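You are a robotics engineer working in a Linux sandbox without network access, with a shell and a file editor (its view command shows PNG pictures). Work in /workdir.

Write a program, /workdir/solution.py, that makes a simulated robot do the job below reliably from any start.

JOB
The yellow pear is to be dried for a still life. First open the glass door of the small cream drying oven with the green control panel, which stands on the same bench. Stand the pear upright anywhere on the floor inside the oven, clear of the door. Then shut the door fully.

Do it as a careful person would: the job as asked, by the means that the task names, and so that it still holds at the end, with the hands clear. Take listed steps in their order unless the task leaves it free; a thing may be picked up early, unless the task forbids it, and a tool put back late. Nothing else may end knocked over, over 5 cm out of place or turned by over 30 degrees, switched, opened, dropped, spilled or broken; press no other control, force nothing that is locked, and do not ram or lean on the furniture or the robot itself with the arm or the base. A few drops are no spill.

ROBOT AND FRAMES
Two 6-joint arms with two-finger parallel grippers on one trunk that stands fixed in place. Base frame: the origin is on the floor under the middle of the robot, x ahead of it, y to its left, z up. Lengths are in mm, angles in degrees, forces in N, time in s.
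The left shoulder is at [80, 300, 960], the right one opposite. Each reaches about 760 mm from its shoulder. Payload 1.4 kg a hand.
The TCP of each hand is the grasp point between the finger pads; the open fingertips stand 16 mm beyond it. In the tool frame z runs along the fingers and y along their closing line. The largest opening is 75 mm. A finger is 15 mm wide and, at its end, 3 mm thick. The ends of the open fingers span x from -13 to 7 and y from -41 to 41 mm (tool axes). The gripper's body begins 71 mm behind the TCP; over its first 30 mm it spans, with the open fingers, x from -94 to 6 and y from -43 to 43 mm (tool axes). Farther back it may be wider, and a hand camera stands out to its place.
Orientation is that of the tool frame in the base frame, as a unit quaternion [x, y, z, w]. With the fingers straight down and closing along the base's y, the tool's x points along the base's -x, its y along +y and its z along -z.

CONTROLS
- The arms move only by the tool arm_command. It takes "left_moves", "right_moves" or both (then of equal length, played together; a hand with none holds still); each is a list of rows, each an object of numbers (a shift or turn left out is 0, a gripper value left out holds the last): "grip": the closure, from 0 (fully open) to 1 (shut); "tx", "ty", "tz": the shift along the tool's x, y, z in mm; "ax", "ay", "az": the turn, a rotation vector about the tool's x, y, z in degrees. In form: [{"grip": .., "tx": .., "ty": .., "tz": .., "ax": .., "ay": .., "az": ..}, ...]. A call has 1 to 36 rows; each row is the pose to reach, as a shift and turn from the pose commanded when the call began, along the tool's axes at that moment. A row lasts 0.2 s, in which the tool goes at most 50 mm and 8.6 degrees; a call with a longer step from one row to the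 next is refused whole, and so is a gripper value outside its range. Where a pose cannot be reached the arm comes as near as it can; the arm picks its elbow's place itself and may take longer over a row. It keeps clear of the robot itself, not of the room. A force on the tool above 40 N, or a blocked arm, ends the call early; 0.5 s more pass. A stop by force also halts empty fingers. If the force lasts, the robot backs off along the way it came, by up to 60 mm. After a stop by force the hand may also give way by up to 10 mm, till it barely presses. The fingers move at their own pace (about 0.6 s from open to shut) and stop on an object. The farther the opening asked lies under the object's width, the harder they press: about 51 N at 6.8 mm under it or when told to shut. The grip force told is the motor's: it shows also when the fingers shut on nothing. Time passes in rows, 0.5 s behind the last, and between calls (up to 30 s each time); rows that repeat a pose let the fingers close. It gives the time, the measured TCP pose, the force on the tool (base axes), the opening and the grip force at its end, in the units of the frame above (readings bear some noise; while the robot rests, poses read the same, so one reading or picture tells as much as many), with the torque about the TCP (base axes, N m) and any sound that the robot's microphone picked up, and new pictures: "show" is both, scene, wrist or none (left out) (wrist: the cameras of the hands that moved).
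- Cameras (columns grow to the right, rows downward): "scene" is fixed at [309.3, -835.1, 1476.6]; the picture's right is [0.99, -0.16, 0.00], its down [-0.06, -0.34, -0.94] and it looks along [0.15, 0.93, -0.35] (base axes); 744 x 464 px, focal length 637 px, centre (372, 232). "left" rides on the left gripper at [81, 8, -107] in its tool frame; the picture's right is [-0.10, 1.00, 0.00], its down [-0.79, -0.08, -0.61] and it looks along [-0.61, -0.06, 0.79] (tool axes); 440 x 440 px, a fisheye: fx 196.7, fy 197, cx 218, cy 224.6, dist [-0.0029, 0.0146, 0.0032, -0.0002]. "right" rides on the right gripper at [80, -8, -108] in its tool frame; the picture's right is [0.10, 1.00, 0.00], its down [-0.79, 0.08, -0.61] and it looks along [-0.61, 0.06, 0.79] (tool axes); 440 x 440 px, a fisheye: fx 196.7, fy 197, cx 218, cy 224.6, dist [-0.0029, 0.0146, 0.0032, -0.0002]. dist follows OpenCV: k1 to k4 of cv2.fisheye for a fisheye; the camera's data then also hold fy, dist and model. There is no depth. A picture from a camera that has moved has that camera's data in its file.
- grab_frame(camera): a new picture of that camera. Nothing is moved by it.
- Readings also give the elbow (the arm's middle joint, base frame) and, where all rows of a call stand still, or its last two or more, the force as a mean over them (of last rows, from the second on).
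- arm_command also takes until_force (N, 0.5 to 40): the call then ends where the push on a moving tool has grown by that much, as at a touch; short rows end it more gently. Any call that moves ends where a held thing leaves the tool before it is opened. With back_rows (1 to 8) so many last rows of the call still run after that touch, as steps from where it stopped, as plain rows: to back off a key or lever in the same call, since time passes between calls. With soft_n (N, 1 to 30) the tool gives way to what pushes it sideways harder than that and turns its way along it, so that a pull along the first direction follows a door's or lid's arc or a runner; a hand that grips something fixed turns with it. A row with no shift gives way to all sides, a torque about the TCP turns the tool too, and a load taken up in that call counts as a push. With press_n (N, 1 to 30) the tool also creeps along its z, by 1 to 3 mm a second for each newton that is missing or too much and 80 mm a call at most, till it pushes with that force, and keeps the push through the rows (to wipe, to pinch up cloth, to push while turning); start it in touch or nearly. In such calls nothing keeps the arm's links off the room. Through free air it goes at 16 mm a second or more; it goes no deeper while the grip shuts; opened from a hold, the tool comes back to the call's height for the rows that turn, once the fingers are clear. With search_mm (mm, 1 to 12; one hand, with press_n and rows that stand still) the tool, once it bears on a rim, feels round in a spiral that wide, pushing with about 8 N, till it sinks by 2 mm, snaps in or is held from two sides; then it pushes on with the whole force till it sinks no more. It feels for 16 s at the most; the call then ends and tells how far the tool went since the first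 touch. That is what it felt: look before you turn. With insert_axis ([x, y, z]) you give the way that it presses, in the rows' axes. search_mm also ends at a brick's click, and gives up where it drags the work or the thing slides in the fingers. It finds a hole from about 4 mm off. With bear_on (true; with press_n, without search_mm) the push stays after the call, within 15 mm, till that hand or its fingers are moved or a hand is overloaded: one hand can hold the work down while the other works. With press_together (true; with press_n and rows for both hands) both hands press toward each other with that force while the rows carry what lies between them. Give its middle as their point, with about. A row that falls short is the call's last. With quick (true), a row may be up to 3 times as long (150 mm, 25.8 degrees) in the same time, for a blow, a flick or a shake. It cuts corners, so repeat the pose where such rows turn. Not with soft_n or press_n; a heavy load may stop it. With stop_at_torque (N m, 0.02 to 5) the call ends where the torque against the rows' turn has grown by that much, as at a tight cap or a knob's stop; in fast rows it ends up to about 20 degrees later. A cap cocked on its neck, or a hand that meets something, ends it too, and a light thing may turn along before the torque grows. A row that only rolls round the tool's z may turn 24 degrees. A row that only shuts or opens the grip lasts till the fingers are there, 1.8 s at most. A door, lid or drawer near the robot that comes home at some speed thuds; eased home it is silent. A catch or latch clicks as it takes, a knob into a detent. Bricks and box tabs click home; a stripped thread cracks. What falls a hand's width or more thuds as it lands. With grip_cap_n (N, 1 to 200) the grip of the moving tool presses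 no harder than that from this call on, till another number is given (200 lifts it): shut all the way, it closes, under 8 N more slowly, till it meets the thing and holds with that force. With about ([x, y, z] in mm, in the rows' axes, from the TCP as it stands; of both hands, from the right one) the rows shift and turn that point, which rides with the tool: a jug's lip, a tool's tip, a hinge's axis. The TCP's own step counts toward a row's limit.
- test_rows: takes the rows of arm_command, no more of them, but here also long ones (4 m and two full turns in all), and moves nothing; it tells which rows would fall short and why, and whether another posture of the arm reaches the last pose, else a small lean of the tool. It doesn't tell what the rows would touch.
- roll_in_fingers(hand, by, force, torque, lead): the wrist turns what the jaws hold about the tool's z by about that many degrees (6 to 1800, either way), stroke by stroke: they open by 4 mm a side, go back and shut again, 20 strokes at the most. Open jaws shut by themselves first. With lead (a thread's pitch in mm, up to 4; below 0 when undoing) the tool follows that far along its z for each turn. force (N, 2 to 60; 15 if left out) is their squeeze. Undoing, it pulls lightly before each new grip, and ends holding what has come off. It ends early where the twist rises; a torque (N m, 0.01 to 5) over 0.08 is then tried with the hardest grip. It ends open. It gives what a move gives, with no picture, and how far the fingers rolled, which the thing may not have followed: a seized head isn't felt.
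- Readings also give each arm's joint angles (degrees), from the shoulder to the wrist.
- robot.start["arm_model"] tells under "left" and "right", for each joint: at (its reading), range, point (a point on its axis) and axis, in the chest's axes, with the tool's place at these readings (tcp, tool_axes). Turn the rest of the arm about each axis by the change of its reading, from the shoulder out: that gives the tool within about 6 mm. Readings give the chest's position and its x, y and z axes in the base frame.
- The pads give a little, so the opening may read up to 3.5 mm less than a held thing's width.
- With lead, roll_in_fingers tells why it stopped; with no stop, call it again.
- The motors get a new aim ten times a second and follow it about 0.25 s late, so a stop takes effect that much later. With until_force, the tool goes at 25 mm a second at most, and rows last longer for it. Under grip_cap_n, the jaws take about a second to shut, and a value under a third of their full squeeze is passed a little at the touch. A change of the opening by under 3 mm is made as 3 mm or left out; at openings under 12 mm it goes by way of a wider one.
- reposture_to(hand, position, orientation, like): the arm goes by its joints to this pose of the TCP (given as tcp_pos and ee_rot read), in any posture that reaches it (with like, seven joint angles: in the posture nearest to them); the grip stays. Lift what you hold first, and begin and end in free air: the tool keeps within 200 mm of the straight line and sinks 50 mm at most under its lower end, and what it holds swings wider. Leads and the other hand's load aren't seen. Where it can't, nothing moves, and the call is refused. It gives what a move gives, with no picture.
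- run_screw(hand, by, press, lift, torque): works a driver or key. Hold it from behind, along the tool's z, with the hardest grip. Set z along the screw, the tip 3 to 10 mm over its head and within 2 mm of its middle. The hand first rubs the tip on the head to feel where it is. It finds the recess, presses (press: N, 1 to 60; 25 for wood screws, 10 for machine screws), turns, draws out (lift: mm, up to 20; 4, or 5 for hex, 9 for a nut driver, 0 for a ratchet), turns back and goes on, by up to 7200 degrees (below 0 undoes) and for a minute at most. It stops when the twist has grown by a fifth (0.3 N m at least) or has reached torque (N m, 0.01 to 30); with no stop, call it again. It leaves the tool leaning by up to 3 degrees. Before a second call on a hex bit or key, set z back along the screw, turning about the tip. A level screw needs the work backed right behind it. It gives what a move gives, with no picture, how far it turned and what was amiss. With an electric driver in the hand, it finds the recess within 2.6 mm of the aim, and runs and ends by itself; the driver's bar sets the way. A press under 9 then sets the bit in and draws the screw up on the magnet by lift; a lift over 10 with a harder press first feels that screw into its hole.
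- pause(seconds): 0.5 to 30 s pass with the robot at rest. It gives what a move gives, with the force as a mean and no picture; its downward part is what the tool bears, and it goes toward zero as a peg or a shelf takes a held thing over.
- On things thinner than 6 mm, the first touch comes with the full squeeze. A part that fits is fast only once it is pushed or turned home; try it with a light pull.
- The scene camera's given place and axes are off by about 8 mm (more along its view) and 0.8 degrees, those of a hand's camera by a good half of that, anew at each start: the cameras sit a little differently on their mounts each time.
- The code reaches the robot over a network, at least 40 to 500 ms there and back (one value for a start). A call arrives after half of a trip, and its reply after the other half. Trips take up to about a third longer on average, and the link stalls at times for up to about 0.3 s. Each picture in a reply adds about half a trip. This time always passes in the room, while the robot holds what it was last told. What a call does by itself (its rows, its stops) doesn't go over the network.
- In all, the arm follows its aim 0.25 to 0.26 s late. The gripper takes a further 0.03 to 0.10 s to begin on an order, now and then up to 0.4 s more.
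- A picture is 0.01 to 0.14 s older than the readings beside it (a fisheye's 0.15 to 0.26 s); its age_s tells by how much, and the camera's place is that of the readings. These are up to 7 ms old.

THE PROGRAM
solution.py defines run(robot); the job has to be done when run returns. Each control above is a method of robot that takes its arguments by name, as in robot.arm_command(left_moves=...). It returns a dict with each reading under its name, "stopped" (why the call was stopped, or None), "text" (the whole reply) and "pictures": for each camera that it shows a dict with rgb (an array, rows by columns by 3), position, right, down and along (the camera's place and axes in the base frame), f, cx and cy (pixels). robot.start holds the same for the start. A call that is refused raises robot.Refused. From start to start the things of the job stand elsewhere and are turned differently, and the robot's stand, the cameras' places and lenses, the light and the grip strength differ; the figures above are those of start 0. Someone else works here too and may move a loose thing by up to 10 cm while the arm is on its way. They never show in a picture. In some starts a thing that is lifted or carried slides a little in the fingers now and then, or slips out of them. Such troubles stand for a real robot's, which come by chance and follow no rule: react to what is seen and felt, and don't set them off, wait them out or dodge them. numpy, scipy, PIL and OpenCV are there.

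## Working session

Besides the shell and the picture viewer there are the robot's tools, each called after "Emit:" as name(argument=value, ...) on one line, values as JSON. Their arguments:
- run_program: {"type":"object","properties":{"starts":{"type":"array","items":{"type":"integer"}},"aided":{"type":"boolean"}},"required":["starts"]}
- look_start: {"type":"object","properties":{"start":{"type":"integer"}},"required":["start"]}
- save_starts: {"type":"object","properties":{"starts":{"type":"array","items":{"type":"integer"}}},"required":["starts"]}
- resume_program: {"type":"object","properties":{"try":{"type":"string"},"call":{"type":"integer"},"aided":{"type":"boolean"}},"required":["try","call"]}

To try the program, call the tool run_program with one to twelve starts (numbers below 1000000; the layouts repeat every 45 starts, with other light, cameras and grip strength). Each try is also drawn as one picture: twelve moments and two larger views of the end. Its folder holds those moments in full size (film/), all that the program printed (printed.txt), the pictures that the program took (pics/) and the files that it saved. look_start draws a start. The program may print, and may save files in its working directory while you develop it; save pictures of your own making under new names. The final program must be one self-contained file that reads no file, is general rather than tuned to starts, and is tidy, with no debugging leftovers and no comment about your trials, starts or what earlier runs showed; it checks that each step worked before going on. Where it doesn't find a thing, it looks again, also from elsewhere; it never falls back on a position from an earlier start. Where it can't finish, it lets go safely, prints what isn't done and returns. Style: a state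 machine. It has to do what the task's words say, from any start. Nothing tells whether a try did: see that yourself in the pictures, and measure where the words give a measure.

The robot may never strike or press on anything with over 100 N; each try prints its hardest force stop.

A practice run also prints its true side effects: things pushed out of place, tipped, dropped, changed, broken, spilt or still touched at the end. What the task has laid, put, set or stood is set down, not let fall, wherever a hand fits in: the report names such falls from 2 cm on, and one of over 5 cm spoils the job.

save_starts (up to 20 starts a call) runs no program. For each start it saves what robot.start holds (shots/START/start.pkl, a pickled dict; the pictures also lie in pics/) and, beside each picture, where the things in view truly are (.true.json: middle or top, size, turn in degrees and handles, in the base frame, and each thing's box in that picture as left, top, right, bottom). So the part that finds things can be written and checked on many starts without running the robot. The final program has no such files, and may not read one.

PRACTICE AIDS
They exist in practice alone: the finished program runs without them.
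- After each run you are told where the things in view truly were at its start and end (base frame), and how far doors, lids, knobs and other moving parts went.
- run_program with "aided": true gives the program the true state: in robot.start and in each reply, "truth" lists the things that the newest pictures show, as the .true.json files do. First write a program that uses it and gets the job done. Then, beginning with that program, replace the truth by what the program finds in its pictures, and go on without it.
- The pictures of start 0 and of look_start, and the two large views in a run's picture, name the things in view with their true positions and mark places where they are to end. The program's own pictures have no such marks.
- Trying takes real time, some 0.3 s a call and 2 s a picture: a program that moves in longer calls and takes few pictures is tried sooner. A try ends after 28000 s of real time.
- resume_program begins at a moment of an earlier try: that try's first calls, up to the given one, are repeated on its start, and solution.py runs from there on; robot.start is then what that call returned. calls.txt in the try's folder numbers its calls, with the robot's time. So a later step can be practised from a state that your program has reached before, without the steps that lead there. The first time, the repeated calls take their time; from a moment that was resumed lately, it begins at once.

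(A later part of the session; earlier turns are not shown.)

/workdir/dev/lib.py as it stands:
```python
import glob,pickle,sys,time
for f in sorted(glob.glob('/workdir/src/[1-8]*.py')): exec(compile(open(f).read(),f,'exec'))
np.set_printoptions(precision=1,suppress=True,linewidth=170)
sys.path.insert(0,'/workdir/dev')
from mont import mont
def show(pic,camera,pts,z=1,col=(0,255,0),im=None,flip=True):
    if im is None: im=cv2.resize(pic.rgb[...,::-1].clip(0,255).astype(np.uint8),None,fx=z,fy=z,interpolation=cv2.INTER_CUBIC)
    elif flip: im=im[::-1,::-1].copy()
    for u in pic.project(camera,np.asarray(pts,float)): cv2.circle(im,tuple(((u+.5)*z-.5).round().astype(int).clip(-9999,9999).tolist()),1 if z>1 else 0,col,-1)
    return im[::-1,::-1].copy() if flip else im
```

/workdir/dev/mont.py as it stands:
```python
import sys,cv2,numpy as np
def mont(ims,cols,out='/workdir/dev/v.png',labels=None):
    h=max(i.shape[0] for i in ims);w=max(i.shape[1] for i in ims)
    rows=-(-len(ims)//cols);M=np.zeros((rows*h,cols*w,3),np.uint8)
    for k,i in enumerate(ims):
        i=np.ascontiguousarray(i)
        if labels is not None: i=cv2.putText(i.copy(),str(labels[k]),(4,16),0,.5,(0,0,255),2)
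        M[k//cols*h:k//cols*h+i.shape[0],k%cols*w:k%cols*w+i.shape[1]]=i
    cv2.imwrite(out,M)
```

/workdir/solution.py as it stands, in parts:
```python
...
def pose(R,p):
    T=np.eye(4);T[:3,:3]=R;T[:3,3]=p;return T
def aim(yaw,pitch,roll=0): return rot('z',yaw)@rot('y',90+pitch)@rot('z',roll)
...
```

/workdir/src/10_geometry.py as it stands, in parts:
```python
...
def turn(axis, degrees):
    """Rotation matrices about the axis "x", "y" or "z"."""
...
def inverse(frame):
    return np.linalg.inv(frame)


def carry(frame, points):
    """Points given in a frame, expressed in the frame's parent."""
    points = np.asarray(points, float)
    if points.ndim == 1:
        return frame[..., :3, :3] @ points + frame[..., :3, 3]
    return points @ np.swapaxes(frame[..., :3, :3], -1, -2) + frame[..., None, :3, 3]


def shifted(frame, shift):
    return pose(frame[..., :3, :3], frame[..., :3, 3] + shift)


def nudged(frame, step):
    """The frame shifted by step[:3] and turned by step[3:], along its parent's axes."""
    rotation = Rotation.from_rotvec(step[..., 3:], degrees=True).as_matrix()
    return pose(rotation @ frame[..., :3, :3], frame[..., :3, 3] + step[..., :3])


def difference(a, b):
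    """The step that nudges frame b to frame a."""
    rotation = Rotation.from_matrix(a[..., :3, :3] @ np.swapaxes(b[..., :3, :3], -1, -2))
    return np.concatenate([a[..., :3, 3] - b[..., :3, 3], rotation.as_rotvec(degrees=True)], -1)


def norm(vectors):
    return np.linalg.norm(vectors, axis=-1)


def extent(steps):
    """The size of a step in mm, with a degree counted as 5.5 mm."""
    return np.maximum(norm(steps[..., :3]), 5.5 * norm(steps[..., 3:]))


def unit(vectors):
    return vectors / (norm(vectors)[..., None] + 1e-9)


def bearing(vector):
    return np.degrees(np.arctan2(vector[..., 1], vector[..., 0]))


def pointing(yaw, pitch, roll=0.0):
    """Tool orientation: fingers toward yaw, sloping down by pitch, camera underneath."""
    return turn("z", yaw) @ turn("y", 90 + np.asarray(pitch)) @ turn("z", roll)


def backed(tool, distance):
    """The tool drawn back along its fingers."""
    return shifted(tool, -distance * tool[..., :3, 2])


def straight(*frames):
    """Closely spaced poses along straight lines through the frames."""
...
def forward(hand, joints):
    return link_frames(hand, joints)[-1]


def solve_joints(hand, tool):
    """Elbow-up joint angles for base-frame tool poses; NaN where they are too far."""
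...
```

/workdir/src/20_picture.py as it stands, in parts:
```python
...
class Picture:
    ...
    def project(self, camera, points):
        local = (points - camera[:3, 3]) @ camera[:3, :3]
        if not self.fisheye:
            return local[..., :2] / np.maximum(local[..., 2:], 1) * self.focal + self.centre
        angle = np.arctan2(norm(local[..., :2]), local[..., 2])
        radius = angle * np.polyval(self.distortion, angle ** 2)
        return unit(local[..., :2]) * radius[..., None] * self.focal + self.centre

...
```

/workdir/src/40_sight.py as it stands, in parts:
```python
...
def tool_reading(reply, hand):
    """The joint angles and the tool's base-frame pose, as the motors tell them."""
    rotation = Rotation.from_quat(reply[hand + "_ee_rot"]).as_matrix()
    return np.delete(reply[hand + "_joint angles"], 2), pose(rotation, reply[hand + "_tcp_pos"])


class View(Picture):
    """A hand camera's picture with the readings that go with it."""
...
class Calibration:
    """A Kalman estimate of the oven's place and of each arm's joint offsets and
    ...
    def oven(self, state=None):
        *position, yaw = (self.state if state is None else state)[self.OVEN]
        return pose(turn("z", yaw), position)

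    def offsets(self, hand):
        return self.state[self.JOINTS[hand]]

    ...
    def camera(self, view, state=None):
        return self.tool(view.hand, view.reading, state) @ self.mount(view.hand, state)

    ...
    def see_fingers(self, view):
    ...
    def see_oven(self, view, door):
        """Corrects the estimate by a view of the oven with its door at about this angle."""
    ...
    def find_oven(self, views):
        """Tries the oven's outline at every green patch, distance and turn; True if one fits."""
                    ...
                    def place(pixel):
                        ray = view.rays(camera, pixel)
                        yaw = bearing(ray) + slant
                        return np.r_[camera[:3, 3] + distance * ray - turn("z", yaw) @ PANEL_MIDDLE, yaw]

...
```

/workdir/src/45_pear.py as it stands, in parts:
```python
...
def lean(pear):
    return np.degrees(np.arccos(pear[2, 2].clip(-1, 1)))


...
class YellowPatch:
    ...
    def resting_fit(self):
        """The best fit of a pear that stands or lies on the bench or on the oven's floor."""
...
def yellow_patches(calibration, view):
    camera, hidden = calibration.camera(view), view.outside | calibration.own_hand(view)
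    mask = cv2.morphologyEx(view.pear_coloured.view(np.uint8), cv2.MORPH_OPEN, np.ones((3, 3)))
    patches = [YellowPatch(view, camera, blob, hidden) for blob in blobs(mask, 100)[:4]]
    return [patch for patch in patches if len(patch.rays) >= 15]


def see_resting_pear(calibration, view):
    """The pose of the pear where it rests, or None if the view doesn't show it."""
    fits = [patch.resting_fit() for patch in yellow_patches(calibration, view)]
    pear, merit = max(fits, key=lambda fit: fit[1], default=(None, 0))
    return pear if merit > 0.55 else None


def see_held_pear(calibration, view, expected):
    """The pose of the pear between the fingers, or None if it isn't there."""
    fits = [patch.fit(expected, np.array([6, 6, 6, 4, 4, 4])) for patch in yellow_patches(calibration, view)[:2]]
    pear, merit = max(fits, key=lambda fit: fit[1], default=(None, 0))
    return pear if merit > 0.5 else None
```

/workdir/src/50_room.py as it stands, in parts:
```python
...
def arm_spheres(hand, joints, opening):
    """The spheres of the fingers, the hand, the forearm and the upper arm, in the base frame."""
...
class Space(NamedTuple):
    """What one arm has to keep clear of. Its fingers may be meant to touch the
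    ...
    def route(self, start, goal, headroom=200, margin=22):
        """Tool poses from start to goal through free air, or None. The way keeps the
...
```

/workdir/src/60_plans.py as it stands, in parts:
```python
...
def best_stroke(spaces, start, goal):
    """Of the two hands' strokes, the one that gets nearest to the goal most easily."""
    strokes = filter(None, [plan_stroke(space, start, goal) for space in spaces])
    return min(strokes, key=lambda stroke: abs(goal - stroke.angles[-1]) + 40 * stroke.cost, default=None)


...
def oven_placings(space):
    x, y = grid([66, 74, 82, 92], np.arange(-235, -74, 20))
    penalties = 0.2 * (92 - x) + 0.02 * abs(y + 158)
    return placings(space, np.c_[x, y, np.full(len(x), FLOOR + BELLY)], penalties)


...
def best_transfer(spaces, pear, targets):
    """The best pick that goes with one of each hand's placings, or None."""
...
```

```bash
cd /workdir && cat > src/70_arm.py <<'EOF'


# -------------------------------------------------------------------- moving

FAST, CAREFUL, SLOW = 36.0, 18.0, 6.0  # mm in a row of 0.2 s
FRICTION_LAG = np.array([0.15, 0.4, 0.35, 0.45, 0.3, 0.25])  # degrees that each joint stops short


class Setback(Exception):
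    """A step didn't work out; the program looks again and decides anew."""


class Arm:
    """Moves one hand through poses given in the oven's frame."""

    def __init__(self, robot, hand, calibration):
        self.robot, self.hand, self.calibration = robot, hand, calibration
        self.reply = robot.start
        self.aimed_joints, self.aim = self.reading()
        self.lead = np.zeros(6)

    def reading(self):
        return tool_reading(self.reply, self.hand)

    def joints(self):
        return self.reading()[0] + self.calibration.offsets(self.hand)

    def tool(self):
        return self.calibration.tool(self.hand, self.reading())

    def opening(self):
        return self.reply[self.hand + "_gripper_width"]

    def send(self, aims, extra=(), **options):
        """Plays base-frame poses as rows; False if the robot stopped on the way."""
        for first in range(0, len(aims), 36):
            part = aims[first:first + 36]
            rows = [dict(zip(("tx", "ty", "tz", "ax", "ay", "az"), step.tolist()), **dict(extra))
                    for step in difference(inverse(self.aim) @ part, np.eye(4))]
            self.reply = self.robot.arm_command(**{self.hand + "_moves": rows}, **options)
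            self.aim = part[-1]
            if self.reply["stopped"]:
                self.aimed_joints, self.aim = self.reading()
                self.lead[:] = 0
                return False
        return True

    def joints_to_read(self, tools):
        joints = solve_joints(self.hand, self.calibration.oven() @ tools) - self.calibration.offsets(self.hand)
        if np.isnan(joints).any():
            raise Setback("a pose is out of reach")
        return joints

    def follow(self, tools, speed, **options):
        """Goes through the poses, easing in and out, each joint leading by its friction."""
        joints = self.joints_to_read(tools)
        leads = []
        for change in np.diff(joints, axis=0, prepend=self.aimed_joints[None]):
            self.lead = self.lead + (2 * change).clip(np.minimum(-FRICTION_LAG - self.lead, 0),
                                                      np.maximum(FRICTION_LAG - self.lead, 0))
            leads.append(self.lead)
        self.aimed_joints = joints[-1]
        aims = np.concatenate([self.aim[None], forward(self.hand, joints + leads)])
        steps = difference(aims[1:], aims[:-1])
        progress = np.r_[0, np.cumsum(extent(steps) + 1e-6)]
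        rows = np.arange(1, int(progress[-1] / speed) + 4)
        paces = np.minimum(rows, rows[::-1]).clip(0, 3)
        at = np.interp(np.cumsum(paces) / paces.sum() * progress[-1], progress, np.arange(len(aims)))
        index = at.astype(int).clip(0, len(steps) - 1)
        return self.send(nudged(aims[index], steps[index] * (at - index)[:, None]), **options)

    def go(self, tools, speed):
        if not self.follow(tools, speed):
            raise Setback(f"the {self.hand} arm was stopped: {self.reply['stopped']}")

    def go_straight(self, goal, speed):
        self.go(straight(self.aimed_tool(), goal), speed)

    def aimed_tool(self):
        return self.calibration.tool(self.hand, (self.aimed_joints, forward(self.hand, self.aimed_joints)))

    def settle(self):
        """Makes up for what the soft joints have fallen short of their aim."""
        for _ in range(3):
            miss = difference(self.aimed_tool(), self.tool())
            if norm(miss[:3]) < 1.5 and norm(miss[3:]) < 1:
                return
            self.lead = (self.lead + self.aimed_joints - self.reading()[0]).clip(-3, 3)
            self.go(self.aimed_tool()[None], SLOW)

    def set_fingers(self, opening, force=200):
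        grip = 1 - opening / FULL_OPENING
        self.send(np.repeat(self.aim[None], 3, 0), {"grip": grip}, grip_cap_n=force)

    def look(self):
        self.send(np.repeat(self.aim[None], 2, 0), show="wrist")
        return View(self.reply, self.hand)
EOF
cat > dev/wrap.py <<'EOF'


# ---- dev logging wrapper
import pickle as _pk, time as _tm, traceback as _tb, sys as _sys
np.set_printoptions(precision=1, suppress=True, linewidth=200)
LOG = []
NOTES = []
def note(*a):
    NOTES.append(f'[{len(LOG)}] ' + ' '.join(str(x) for x in a))
class _Proxy:
    def __init__(s, robot):
        s._r = robot; s.start = robot.start; s.Refused = robot.Refused
    def __getattr__(s, name):
        f = getattr(s._r, name)
        def call(**kw):
            r = f(**kw)
            fr = _sys._getframe(1); names = []; job = None
            while fr is not None and fr.f_code.co_name not in ('run', '_run'):
                names.append(fr.f_code.co_name)
                if type(fr.f_locals.get('self')).__name__ == 'Job': job = fr.f_locals['self']
                fr = fr.f_back
            e = dict(name=name, kw=kw, r=dict(r), stack=names[::-1])
            if job is not None:
                e.update(state=job.calibration.state.copy(), cov=job.calibration.covariance.copy(), door=job.door, pear=job.pear,
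                         aimed={h: a.aimed_joints.copy() for h, a in job.arms.items()}, lead={h: a.lead.copy() for h, a in job.arms.items()})
            LOG.append(e)
            return r
        return call
_run = run
def run(robot):
    t = _tm.process_time()
    try:
        _run(_Proxy(robot))
    except Exception:
        print(_tb.format_exc()[-900:])
    finally:
        note('cpu', round(_tm.process_time() - t))
        _pk.dump(dict(start=dict(robot.start), log=LOG), open('log.pkl', 'wb'))
        open('notes.txt', 'w').write('\n'.join(NOTES) + '\n')
EOF
cat > dev/build.py <<'EOF'
import sys,glob,re
mode=sys.argv[1] if len(sys.argv)>1 else 'dev'
src=''.join(open(f).read() for f in sorted(glob.glob('/workdir/src/*.py')))
if mode=='final':
    src=re.sub(r'(?m)^ *note\(.*\n','',src)
else:
    for extra in sys.argv[2:]: src+='\n\n'+open(extra).read()
    src+=open('/workdir/dev/wrap.py').read()
compile(src,'solution.py','exec')
open('/workdir/solution.py','w').write(src)
print(len(src.splitlines()),'lines')
EOF
cat > src/80_job.py <<'EOF'


# ------------------------------------------------------------------- the job

OTHER = {"left": "right", "right": "left"}
PEAR_GRIP, HANDLE_GRIP = 14, 200


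class Job:
    """The state machine: each state is a method that returns the next state."""

    def __init__(self, robot):
        self.calibration = Calibration(robot.start)
        self.arms = {hand: Arm(robot, hand, self.calibration) for hand in MIRROR}
        self.door, self.pear = 0.0, None
        for hand in MIRROR:
            self.calibration.see_fingers(View(robot.start, hand))

    def space(self, hand, **changes):
        other = self.arms[OTHER[hand]]
        spheres = np.concatenate(arm_spheres(other.hand, other.joints(), FULL_OPENING))
        opening = self.arms[hand].opening()
        return Space(hand, self.calibration.oven(), spheres, opening, self.door, self.pear)._replace(**changes)

    def spaces(self, **changes):
        return [self.space(hand, **changes) for hand in MIRROR]

    def lookout(self, hand, heading, slope=30):
        """The arm drawn in and raised, its camera facing this way."""
        tool = pose(turn("z", heading), ARM_FOOT[hand]) @ pose(pointing(0, slope), (230, 0, 160))
        return inverse(self.calibration.oven()) @ tool

    def travel(self, arm, goal):
        way = self.space(arm.hand).route(arm.aimed_tool(), goal)
        if way is None:
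            raise Setback(f"no free way for the {arm.hand} arm")
        arm.go(way, FAST)

    def withdraw(self, arm):
        target = carry(self.calibration.oven(), (-100, -250, 0))
        self.travel(arm, self.lookout(arm.hand, np.clip(bearing(target - ARM_FOOT[arm.hand]), -45, 45)))

    def observe(self, arm):
        view = arm.look()
        before = self.calibration.camera(view)
        ok = self.calibration.see_oven(view, self.door)
        note('observe', arm.hand, ok, difference(self.calibration.camera(view), before))
        return view

    def survey(self):
        for arm in self.arms.values():
            raised = pose(pointing(0, 72), ARM_FOOT[arm.hand] + (235, 0, 45))
            arm.go(straight(arm.aimed_tool(), raised, self.lookout(arm.hand, 0)), FAST)
        self.calibration.find_oven([arm.look() for arm in self.arms.values()])
        for arm in self.arms.values():
            self.withdraw(arm)
            pear = see_resting_pear(self.calibration, self.observe(arm))
            if pear is not None:
                self.pear = pear
                note('pear', pear[:3, 3])
EOF
cat > dev/x1.py <<'EOF'
def run(robot):
    j=Job(robot);j.survey()
    def st(tag,arm):
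        r=arm.reply;h=arm.hand;T=arm.tool()
        d=[t['now'] for t in r.get('truth',{}).get('things',[]) if 'door' in t['name']] if isinstance(r.get('truth'),dict) else [t.get('now') for t in r.get('truth',[]) if 'door' in t['name']]
        note(tag,r['clock'],'miss',difference(T,arm.aimed_tool()),'F',r[h+'_ft_force'],'w',arm.opening(),r[h+'_gripper_force'],r['stopped'],d,{k:v for k,v in r.items() if 'sound' in k or 'hear' in k or 'micro' in k})
    s=best_stroke(j.spaces(),0,102);arm=j.arms[s.hand];oth=j.arms[OTHER[s.hand]]
    note('stroke',s.hand,s.angles[-1],s.tools[0,:3,3])
    j.travel(arm,backed(s.tools[0],130));st('far',arm);j.observe(arm)
    arm.set_fingers(HANDLE_OPENING);st('fing',arm)
    arm.go_straight(backed(s.tools[0],55),CAREFUL);st('near',arm);j.observe(arm)
    arm.go_straight(s.tools[0],CAREFUL);st('at',arm);arm.settle();st('settled',arm);j.observe(arm)
    arm.set_fingers(0);st('shut',arm)
    n=len(s.angles);cuts=[0,1,2,4,10,17,25,n-1]
    for a,b in zip(cuts,cuts[1:]):
        ok=arm.follow(straight(*s.tools[a:b+1]),SLOW if b<3 else CAREFUL);st(f'pull {s.angles[b]:.0f}',arm)
        if b in (2,10,25,n-1): arm.look();st('own',arm)
        if b in (4,10,17): oth.look()
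    j.door=s.angles[-1]
    arm.set_fingers(HANDLE_OPENING);arm.go_straight(backed(s.tools[-1],55),CAREFUL);arm.look();st('off',arm)
    j.withdraw(arm);arm.set_fingers(75);j.observe(arm);st('rest',arm);j.observe(oth);st('oth',oth)
    tr=best_transfer(j.spaces(),j.pear,[oven_placings(x) for x in j.spaces()])
    note('transfer',tr and (tr.merit,tr.hand,tr.pick[:3,3],tr.place[:3,3],tr.place[:3,2]*100))
    if tr:
        a=j.arms[tr.hand]
        j.travel(a,backed(tr.pick,110));st('far',a)
        p=see_resting_pear(j.calibration,j.observe(a));note('pear',p is not None and p[:3,3])
        pick=pose(tr.pick[:3,:3],p[:3,3]);a.go_straight(backed(pick,55),CAREFUL);st('near',a);a.settle()
        p=see_resting_pear(j.calibration,j.observe(a));note('pear',p is not None and p[:3,3])
        pick=pose(tr.pick[:3,:3],p[:3,3]);a.go_straight(backed(pick,32),SLOW);a.settle();a.go_straight(pick,SLOW);st('at',a);a.settle();st('settled',a)
        v=j.observe(a);p=see_resting_pear(j.calibration,v);note('pear',p is not None and (p[:3,3],(inverse(a.tool())@p)[:3,3]))
        a.set_fingers(0,PEAR_GRIP);st('shut',a);v=a.look();st('shut',a)
        held=inverse(a.tool())@pose(position=pick[:3,3]);j.pear=None
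        up=shifted(pick,[0,0,45]);a.go_straight(up,SLOW);st('lift',a)
        v=j.observe(a);p=see_held_pear(j.calibration,v,a.tool()@held);note('held',p is not None and ((inverse(a.tool())@p)[:3,3],lean(p)))
        above=shifted(tr.place,[0,0,18]);front=shifted(above,-130*unit(above[:3,2]*[1,1,0]))
        way=j.space(a.hand,held=held).route(a.aimed_tool(),front,headroom=0);a.go(way,CAREFUL);st('front',a);j.observe(a)
        a.go_straight(above,CAREFUL);st('above',a);a.settle();j.observe(a)
        a.go_straight(tr.place,SLOW);st('down',a);a.go_straight(shifted(tr.place,[0,0,-4]),SLOW);st('down4',a);a.look()
        a.set_fingers(75);st('open',a);a.go_straight(backed(tr.place,60),SLOW);j.pear=pose(position=tr.place[:3,3])
        p=see_resting_pear(j.calibration,j.observe(a));note('pear',p is not None and p[:3,3])
        j.withdraw(a);j.observe(a)
    s=best_stroke(j.spaces(),j.door,0);arm=j.arms[s.hand]
    arm.set_fingers(HANDLE_OPENING);j.travel(arm,backed(s.tools[0],55));j.observe(arm);st('near',arm)
    arm.go_straight(s.tools[0],CAREFUL);arm.settle();arm.look();arm.set_fingers(0);st('shut',arm)
    n=len(s.angles);cuts=[0,n-12,n-4,n-3,n-2,n-1]
    for a,b in zip(cuts,cuts[1:]):
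        ok=arm.follow(straight(*s.tools[a:b+1]),SLOW if b>n-4 else CAREFUL);arm.look();st(f'push {s.angles[b]:.0f}',arm)
    for d in (4,8,12):
        arm.follow(shifted(s.tools[-1],[d,0,0])[None],SLOW);arm.look();st(f'press {d}',arm)
    arm.go_straight(s.tools[-1],SLOW);j.door=0
    arm.set_fingers(HANDLE_OPENING);arm.go_straight(backed(s.tools[-1],55),CAREFUL);j.observe(arm);st('off',arm)
    j.withdraw(arm);j.observe(arm)
EOF
python dev/build.py dev dev/x1.py
```

```text
1131 lines
```

Emit:
run_program(starts=[19], aided=true)

```text
start 19: the program ran to its end; ended at 84 s after 46 calls; force stops 0; side effects: none; picture: runs/006_start19/film.png
truly, at the start (base frame, mm): drying cabinet door middle [690.0, 114.0, 1050.0], turned to 0.0 degrees (shut 0.0, open 115.0); pear middle [471.0, -109.0, 928.0], turned 84.0 degrees; hare transfer film middle [451.0, -325.0, 880.0], turned -90.0 degrees; bird film negative middle [456.0, 285.0, 880.0], turned -91.0 degrees; cream coaster blank middle [456.0, -210.0, 882.0], turned -90.0 degrees; boat transfer film middle [451.0, -435.0, 880.0], turned -90.0 degrees; cyanotype sheet middle [461.0, 460.0, 880.0], turned -90.0 degrees; white coaster blank middle [478.0, -548.0, 882.0], turned 0.0 degrees; plate bench left drawer middle [609.0, -158.0, 760.0], slid to 0.0 (shut 0.0, open 360.0); orange polymer plate middle [461.0, 640.0, 881.0], turned -88.0 degrees; heat press die middle [656.0, -450.0, 964.0], slid to 0.0 (shut 0.0, open 24.0); heat press power switch middle [576.0, -588.0, 920.0], turned to 0.0 degrees (shut 0.0, open 90.0); plate bench far left drawer middle [609.0, 527.0, 760.0], slid to 0.0 (shut 0.0, open 360.0); screen squeegee middle [458.0, -670.0, 891.0], turned -90.0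 degrees; exposure unit start button middle [626.0, 550.0, 975.0], slid to -0.0 (shut 0.0, open 4.0); heat press middle [689.0, -492.0, 990.0], turned -90.0 degrees
truly, at the end (base frame, mm): drying cabinet door middle [522.0, 303.0, 1050.0], turned to 101.0 degrees (shut 0.0, open 115.0); pear middle [471.0, -109.0, 928.0], turned 84.0 degrees; drying cabinet floor top [830.0, 120.0, 930.0], turned -90.0 degrees; cream coaster blank middle [456.0, -210.0, 882.0], turned -90.0 degrees; hare transfer film middle [451.0, -325.0, 880.0], turned -90.0 degrees; plate bench left drawer middle [609.0, -158.0, 760.0], slid to 0.0 (shut 0.0, open 360.0); drying cabinet power switch middle [685.0, -85.0, 980.0], turned to 0.0 degrees (shut 0.0, open 90.0); boat transfer film middle [451.0, -435.0, 880.0], turned -90.0 degrees; bird film negative middle [456.0, 285.0, 880.0], turned -91.0 degrees; heat press die middle [656.0, -450.0, 964.0], slid to 0.0 (shut 0.0, open 24.0); heat press lever middle [593.0, -450.0, 1194.0], turned to -0.0 degrees (shut 0.0, open 42.0)
truly, parts that move: drying cabinet door turns from 0 (shut) to 115 (open) degrees: 0 at the start, 0 to 101 on the way, 101 at the end; plate bench left drawer slides from 0 (shut) to 360 (open) mm: 0 at the start, 0 to 0 on the way, 0 at the end; heat press die slides from 0 (shut) to 24 (open) mm: 0 at the start, 0 to 0 on the way, 0 at the end; heat press power switch turns from 0 (shut) to 90 (open) degrees: 0 at the start, 0 to 0 on the way, 0 at the end; plate bench far left drawer slides from 0 (shut) to 360 (open) mm: 0 at the start, 0 to 0 on the way, 0 at the end; exposure unit start button slides from 0 (shut) to 4 (open) mm: -0 at the start, -0 to -0 on the way, -0 at the end; drying cabinet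 power switch turns from 0 (shut) to 90 (open) degrees: 0 at the start, 0 to 0 on the way, 0 at the end; heat press lever turns from 0 (shut) to 42 (open) degrees: -0 at the start, -0 to -0 on the way, -0 at the end
Traceback (most recent call last):
  File "solution.py", line 1125, in run
    _run(_Proxy(robot))
    ~~~~^^^^^^^^^^^^^^^
  File "solution.py", line 1069, in run
    pick=pose(tr.pick[:3,:3],p[:3,3]);a.go_straight(backed(pick,32),SLOW);a.settle();a.go_straight(pick,SLOW);st('at',a);a.settle();st('settled',a)
                             ~^^^^^^
TypeError: 'NoneType' object is not subscriptable
```

```bash
cd /workdir && cat runs/006_start19/notes.txt | cut -c1-190; cat > dev/pics.py <<'EOF'
import sys,pickle,numpy as np
sys.path.insert(0,'/workdir/dev')
from mont import mont
import glob
d=sorted(glob.glob(f'/workdir/runs/*{sys.argv[1]}'))[-1]
L=pickle.load(open(d+'/log.pkl','rb'))['log']
idx=[int(a)-1 for a in sys.argv[3:]]
if not idx: print([(i+1,*e['r'].get('pictures',{})) for i,e in enumerate(L) if e['r'].get('pictures')]);sys.exit()
ims=[(lambda k,p:p['rgb'][:,:,::-1] if k=='scene' else p['rgb'][::-1,::-1,::-1])(*next(iter(L[i]['r']['pictures'].items()))) for i in idx]
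mont(ims,int(sys.argv[2]),labels=[i+1 for i in idx])
EOF
python dev/pics.py 006_start19 3
```

```text
[6] observe left True [-2.6  1.2  3.   0.2  0.1  0.5]
[6] pear [-211.1 -395.5   31. ]
[8] observe right True [-23.9   1.1   6.7   0.2  -1.4  -1.6]
[8] pear [-213.7 -386.    34. ]
[8] stroke left 102.0 [ -33.  -295.6  159.7]
[9] far 24.7 miss [-0.9  1.7  4.2 -0.3 -0.  -0.1] F [-5.0, 7.3, 0.4] w 75.0 0.1 None [0.0] {}
[10] observe left True [11.   7.6 -9.2  1.1  0.4 -0.4]
[11] fing 27.3 miss [-0.5  1.3  5.3 -0.2 -0.1 -0. ] F [-1.2, 3.0, -0.4] w 36.0 0.1 None [0.0] {}
[12] near 29.1 miss [-2.8 -0.1  2.1 -0.1 -0.3 -0.2] F [-5.2, 4.4, -1.1] w 36.0 0.1 None [0.0] {}
[13] observe left True [-0.3 -2.  -0.6 -0.  -0.2 -0.2]
[14] at 32.1 miss [-2.7 -0.4  4.1 -0.4 -0.1 -0.4] F [-6.7, 5.5, -0.8] w 36.0 0.0 None [0.0] {}
[16] settled 34.5 miss [ 0.8 -0.3  0.5  0.4  0.3  0. ] F [-5.6, 4.4, -1.2] w 36.0 0.1 None [0.0] {}
[17] observe left True [ 0.6 -1.1 -0.4 -0.  -0.1 -0.1]
[18] shut 37.1 miss [1.1 1.3 0.8 0.4 0.3 0.5] F [-2.9, 1.1, 0.3] w 9.1 50.8 None [-0.0] {}
[19] pull 3 39.1 miss [ 1.3 -2.6  1.7 -0.  -0.4 -1.5] F [7.9, -5.5, 1.5] w 9.1 51.0 None [2.7] {}
[20] pull 6 40.8 miss [ 1.1 -2.8  1.4  0.1 -0.3 -1.1] F [5.7, -3.7, 1.4] w 9.1 50.6 None [5.7] {}
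[21] own 41.8 miss [ 1.  -2.8  1.3  0.2 -0.3 -1.2] F [6.5, -3.4, 1.4] w 9.1 50.9 None [5.7] {}
[22] pull 12 43.3 miss [ 1.6 -2.6  1.8  0.2 -0.1 -1. ] F [7.7, -4.6, 1.6] w 9.0 50.9 None [11.6] {}
[24] pull 29 46.7 miss [ 0.9 -1.   2.   0.6  0.2 -0.3] F [6.3, -5.0, 0.4] w 8.8 51.3 None [29.7] {}
[25] own 47.7 miss [ 0.9 -0.8  1.8  0.6  0.2 -0.3] F [2.8, -1.3, 1.1] w 8.8 50.9 None [29.7] {}
[27] pull 50 51.3 miss [ 1.5  0.4  2.5  0.5 -0.2  0. ] F [3.9, -2.1, 2.1] w 8.8 51.1 None [50.5] {}
[29] pull 73 55.0 miss [ 2.3  3.9  3.2  0.  -0.5  1.3] F [6.1, -1.4, 0.9] w 8.8 50.8 None [74.3] {}
[30] own 56.0 miss [ 2.3  3.9  3.2  0.  -0.5  1.3] F [5.4, -1.7, 0.7] w 8.8 51.1 None [74.3] {}
[31] pull 102 59.0 miss [ 2.5 -6.9  2.5  0.2 -0.3 -1.5] F [2.9, -6.0, -0.4] w 8.6 50.7 None [101.0] {}
[32] own 60.0 miss [ 2.5 -6.8  2.5  0.2 -0.3 -1.5] F [4.3, -5.3, 0.1] w 8.6 52.0 None [101.0] {}
[35] off 64.5 miss [-3.  -1.8 -1.7 -0.7  0.3 -0.1] F [0.4, 0.5, -0.3] w 35.5 0.0 None [101.0] {}
[38] observe left True [-1.3  1.7  0.5 -0.1 -0.4  0.2]
[38] rest 69.8 miss [ 0.7 -0.8 -1.3 -0.   0.5  0.2] F [-0.1, 0.5, -2.0] w 74.6 0.1 None [101.0] {}
[39] observe right True [-1.3  0.4 -0.3 -0.  -0.1 -0.1]
[39] oth 71.0 miss [ 0.4  1.  -0.2  0.1  0.4  0.1] F [-0.9, 0.4, -1.2] w 75.0 0.2 None [101.0] {}
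[39] transfer (np.float64(30.228576795208898), 'left', array([-213.7, -386. ,   34. ]), array([  92., -135.,   80.]), array([ 93.9,   3.3, -34.2]))
[40] far 74.3 miss [-1.6  0.2  1.4  0.1 -0.1 -0.1] F [-0.9, 5.3, 0.0] w 74.6 0.1 None [101.0] {}
[41] observe left True [-0.8  1.4 -4.2  0.5  0.3  0.1]
[41] pear [-216.6 -388.4   32.7]
[42] near 79.5 miss [-1.9 -1.9  4.4 -0.6 -0.4 -0.3] F [-0.8, 0.1, 2.2] w 74.6 0.0 None [101.0] {}
[46] observe left True [-0.4  0.1 -0.7 -0.  -0.  -0.1]
[46] pear False
[46] cpu 12
[(3, 'left'), (4, 'right'), (6, 'left'), (8, 'right'), (10, 'left'), (13, 'left'), (17, 'left'), (21, 'left'), (23, 'right'), (25, 'left'), (26, 'right'), (28, 'right'), (30, 'left'), (32, 'left'), (35, 'left'), (38, 'left'), (39, 'right'), (41, 'left'), (46, 'left')]
```

```bash
cd /workdir && python dev/pics.py 006_start19 4 6 8 10 17 26 32 35 38 39 41 46 28
```

```text
(no output)
```

View /workdir/dev/v.png

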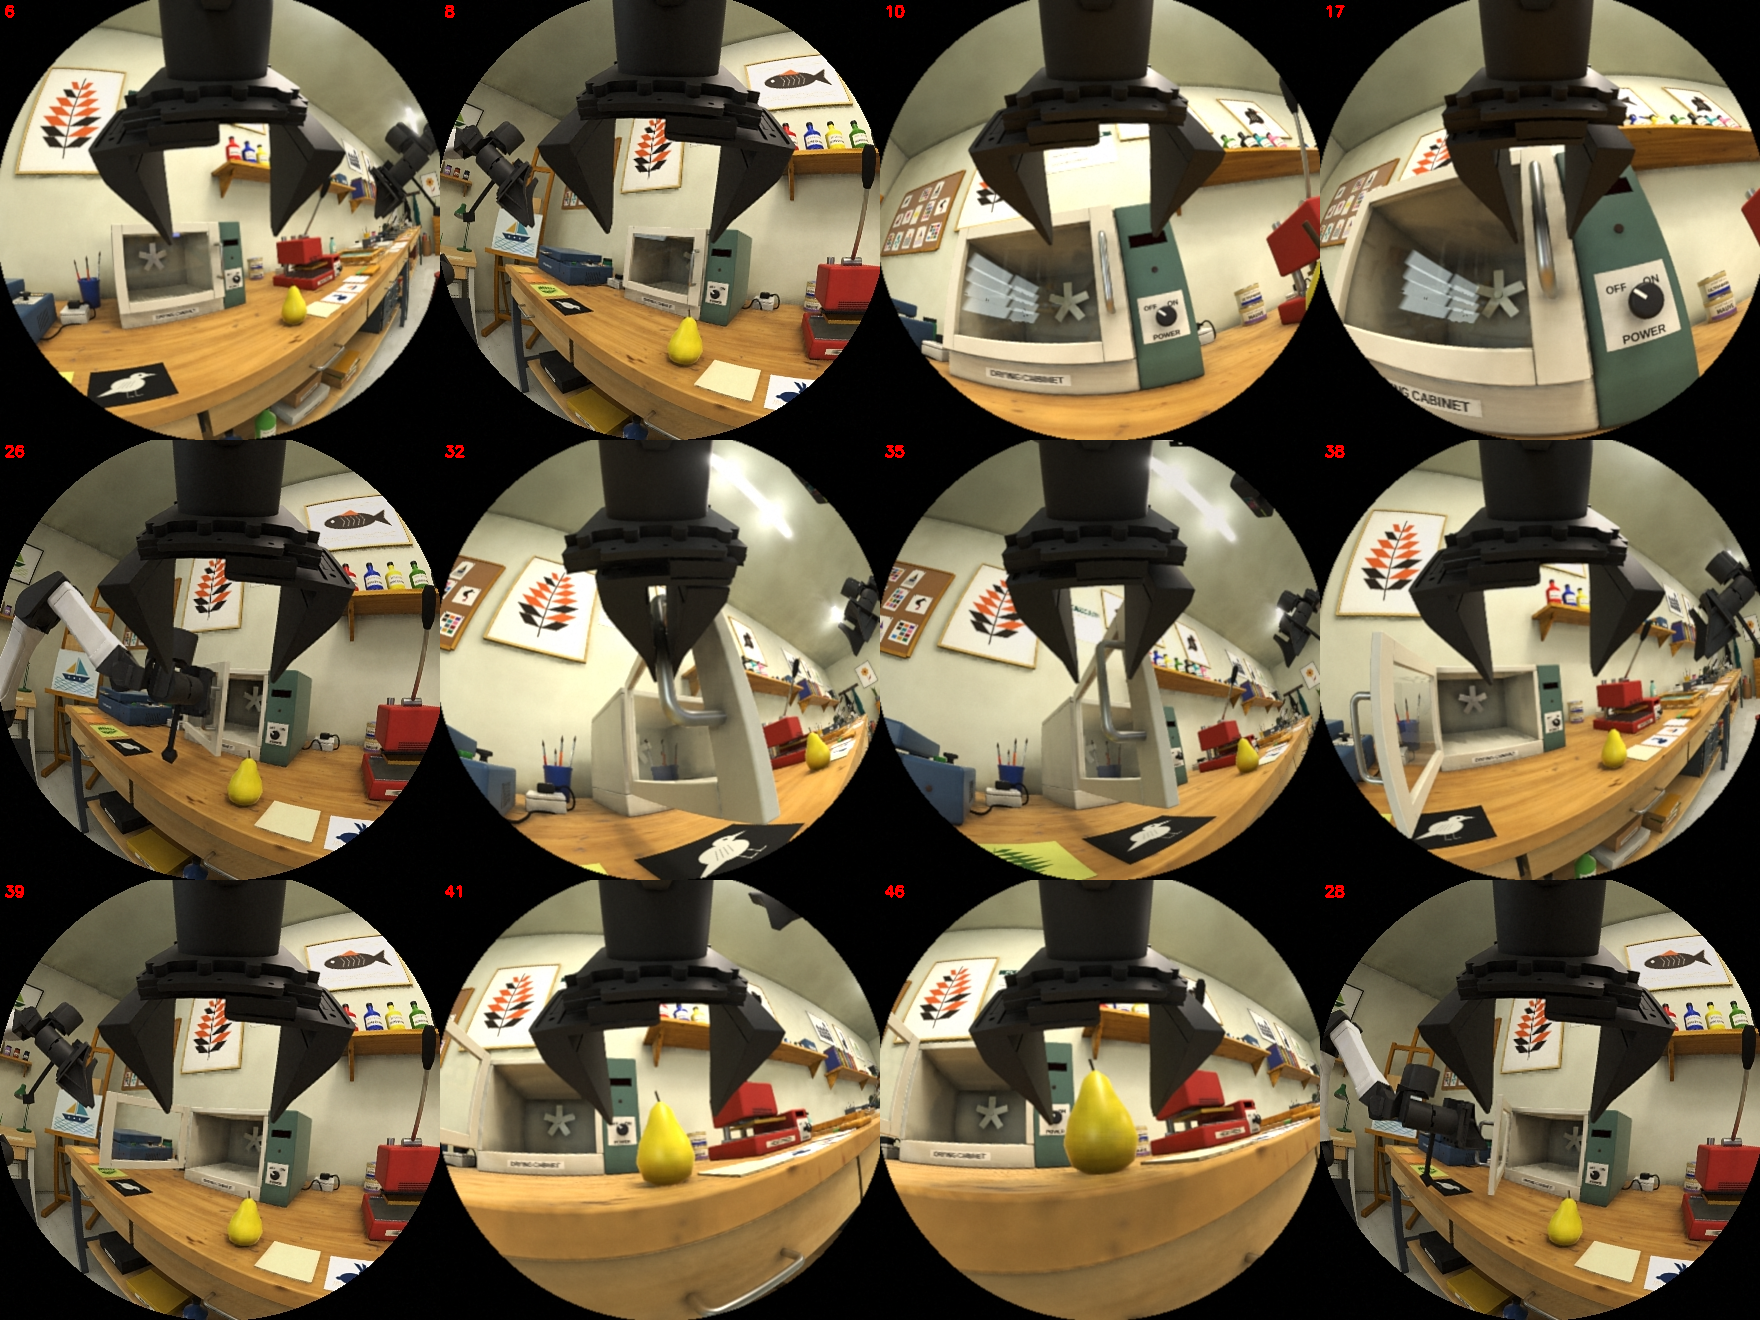

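```bash
cd /workdir/dev && cat >> lib.py <<'EOF'
def note(*a): print(*a)
class Run:
    def __init__(s,name):
        s.dir=sorted(glob.glob(f'/workdir/runs/*{name}'))[-1];d=pickle.load(open(s.dir+'/log.pkl','rb'));s.start,s.log=d['start'],d['log']
    def cal(s,i):
        c=Calibration(s.start);e=s.log[min(i,len(s.log)-1)];c.state=e['state'].copy();c.covariance=e['cov'].copy()
        c.last_joints={h:tool_reading(s.log[i-1]['r'],h)[0] for h in MIRROR};return c
    def view(s,i):
        r=s.log[i-1]['r'];return View(r,next(h for h in r['pictures'] if h!='scene'))
    def pics(s): return [i+1 for i,e in enumerate(s.log) if set(e['r'].get('pictures',{}))-{'scene'}]
    def truth(s,i,name):
        t=s.log[i-1]['r'].get('truth') or []
        if isinstance(t,dict): t=t['things']
        return next((x for x in t if x['name']==name),None)
def crop(im,c,h):
    x,y=np.clip(np.round(c).astype(int),h,im.shape[0]-h);return im[y-h:y+h,x-h:x+h]
EOF
cat > t4.py <<'EOF'
from lib import *
R=Run('006_start19');ims=[]
for i in (41,46):
    v=R.view(i);c=R.cal(i);P=yellow_patches(c,v)
    for p in P:
        f=p.resting_fit();print(i,p.blob.sum(),len(p.rays),p.middle*100,f[1],f[0] is not None and (f[0][:3,3],lean(f[0])))
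    pear,m=P[0].fit(pose(position=(-215,-387,30)),np.array([60,60,3,.5,.5,.5]));print(pear[:3,3],m,c.camera(v)[:3,3])
    u=(440-v.project(c.camera(v),pear[:3,3]+[0,0,15]))*3
    im=show(v,c.camera(v),carry(pear,PEAR_SKIN),3);im=show(v,c.camera(v),P[0].eye+P[0].rays*100,3,(0,0,255),im);ims.append(crop(im,u,220))
    ims.append(crop(cv2.resize(np.dstack([v.pear_coloured*255,(v.measures[YELLOW]*80+60).clip(0,255),(v.measures[YELLOW]*80+60).clip(0,255)]).astype(np.uint8),None,fx=3,fy=3)[::-1,::-1],u,220))
mont(ims,4)
EOF
python t4.py
```

```text
Traceback (most recent call last):
  File "/workdir/dev/t4.py", line 4, in <module>
    v=R.view(i);c=R.cal(i);P=yellow_patches(c,v)
                  ~~~~~^^^
  File "/workdir/dev/lib.py", line 16, in cal
    c=Calibration(s.start);e=s.log[min(i,len(s.log)-1)];c.state=e['state'].copy();c.covariance=e['cov'].copy()
                                                                ~^^^^^^^^^
KeyError: 'state'
```

View /workdir/dev/v.png

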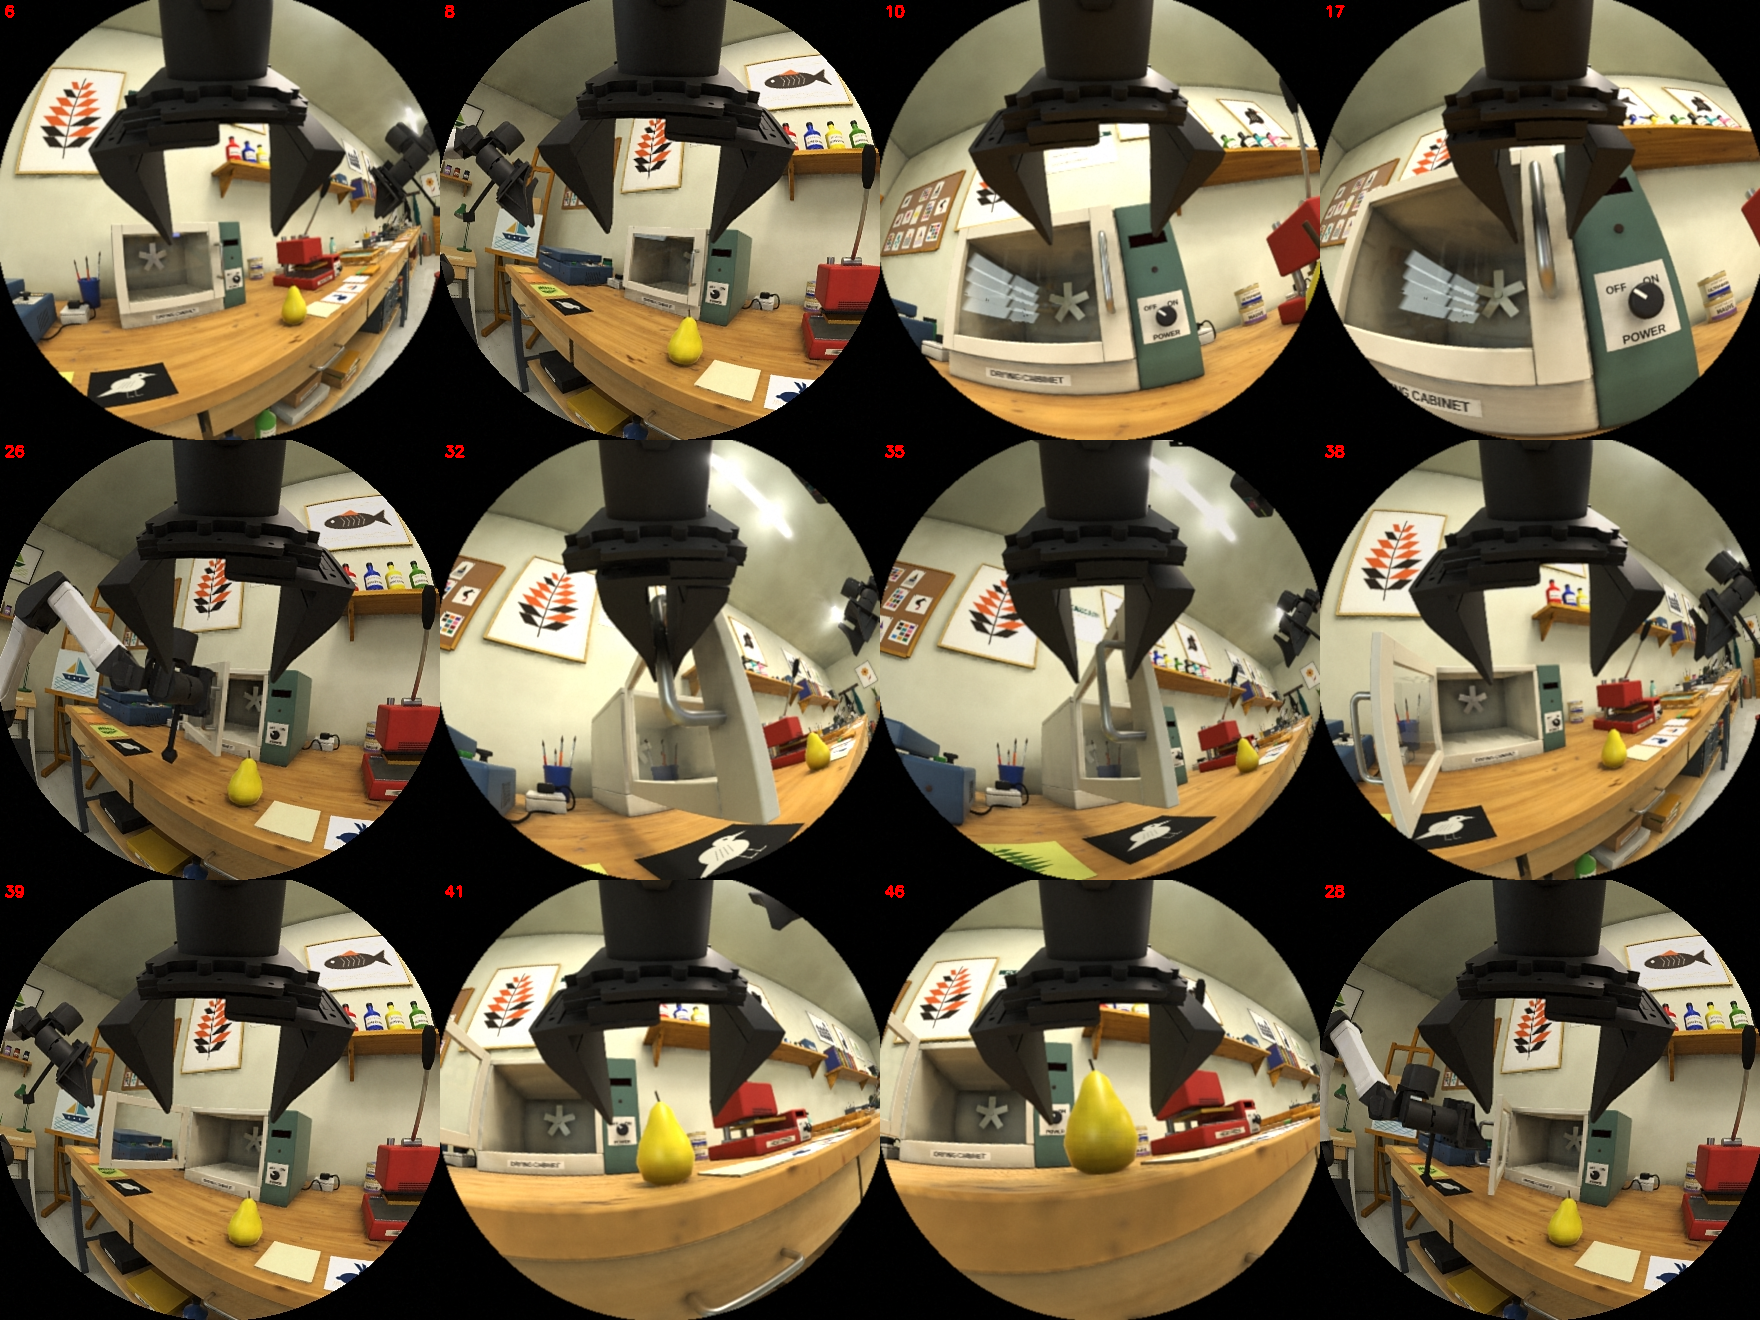

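```bash
cd /workdir/dev && python - <<'EOF'
s=open('lib.py').read()
s=s.replace("e=s.log[min(i,len(s.log)-1)];","e=next(e for e in s.log[i:i+2]+s.log[i-1::-1] if 'state' in e);")
open('lib.py','w').write(s)
s=open('wrap.py').read()
s=s.replace("; job = None\n","; job = JOBS[-1] if JOBS else None\n").replace("                if type(fr.f_locals.get('self')).__name__ == 'Job': job = fr.f_locals['self']\n","")
s=s.replace("_run = run\n","""JOBS = []
_init = Job.__init__
def _init2(self, robot):
    _init(self, robot); JOBS.append(self)
Job.__init__ = _init2
_run = run
""")
open('wrap.py','w').write(s)
EOF
python t4.py
```

```text
41 2970 53 [ 94.9 -31.    5. ] 0.6428205575965724 (array([-218. , -389.5,   39.5]), np.float64(44.69188368700673))
[-216.4 -389.8   38.6] 0.6367902639939 [-436.5 -318.1   37.3]
46 4640 44 [ 94.6 -29.1  14.2] 0.45677722202441573 (array([-219.4, -386.3,   32. ]), np.float64(61.898223146111704))
[-217.8 -386.7   31.7] 0.4364439851484662 [-388.2 -334.5   14.7]
```

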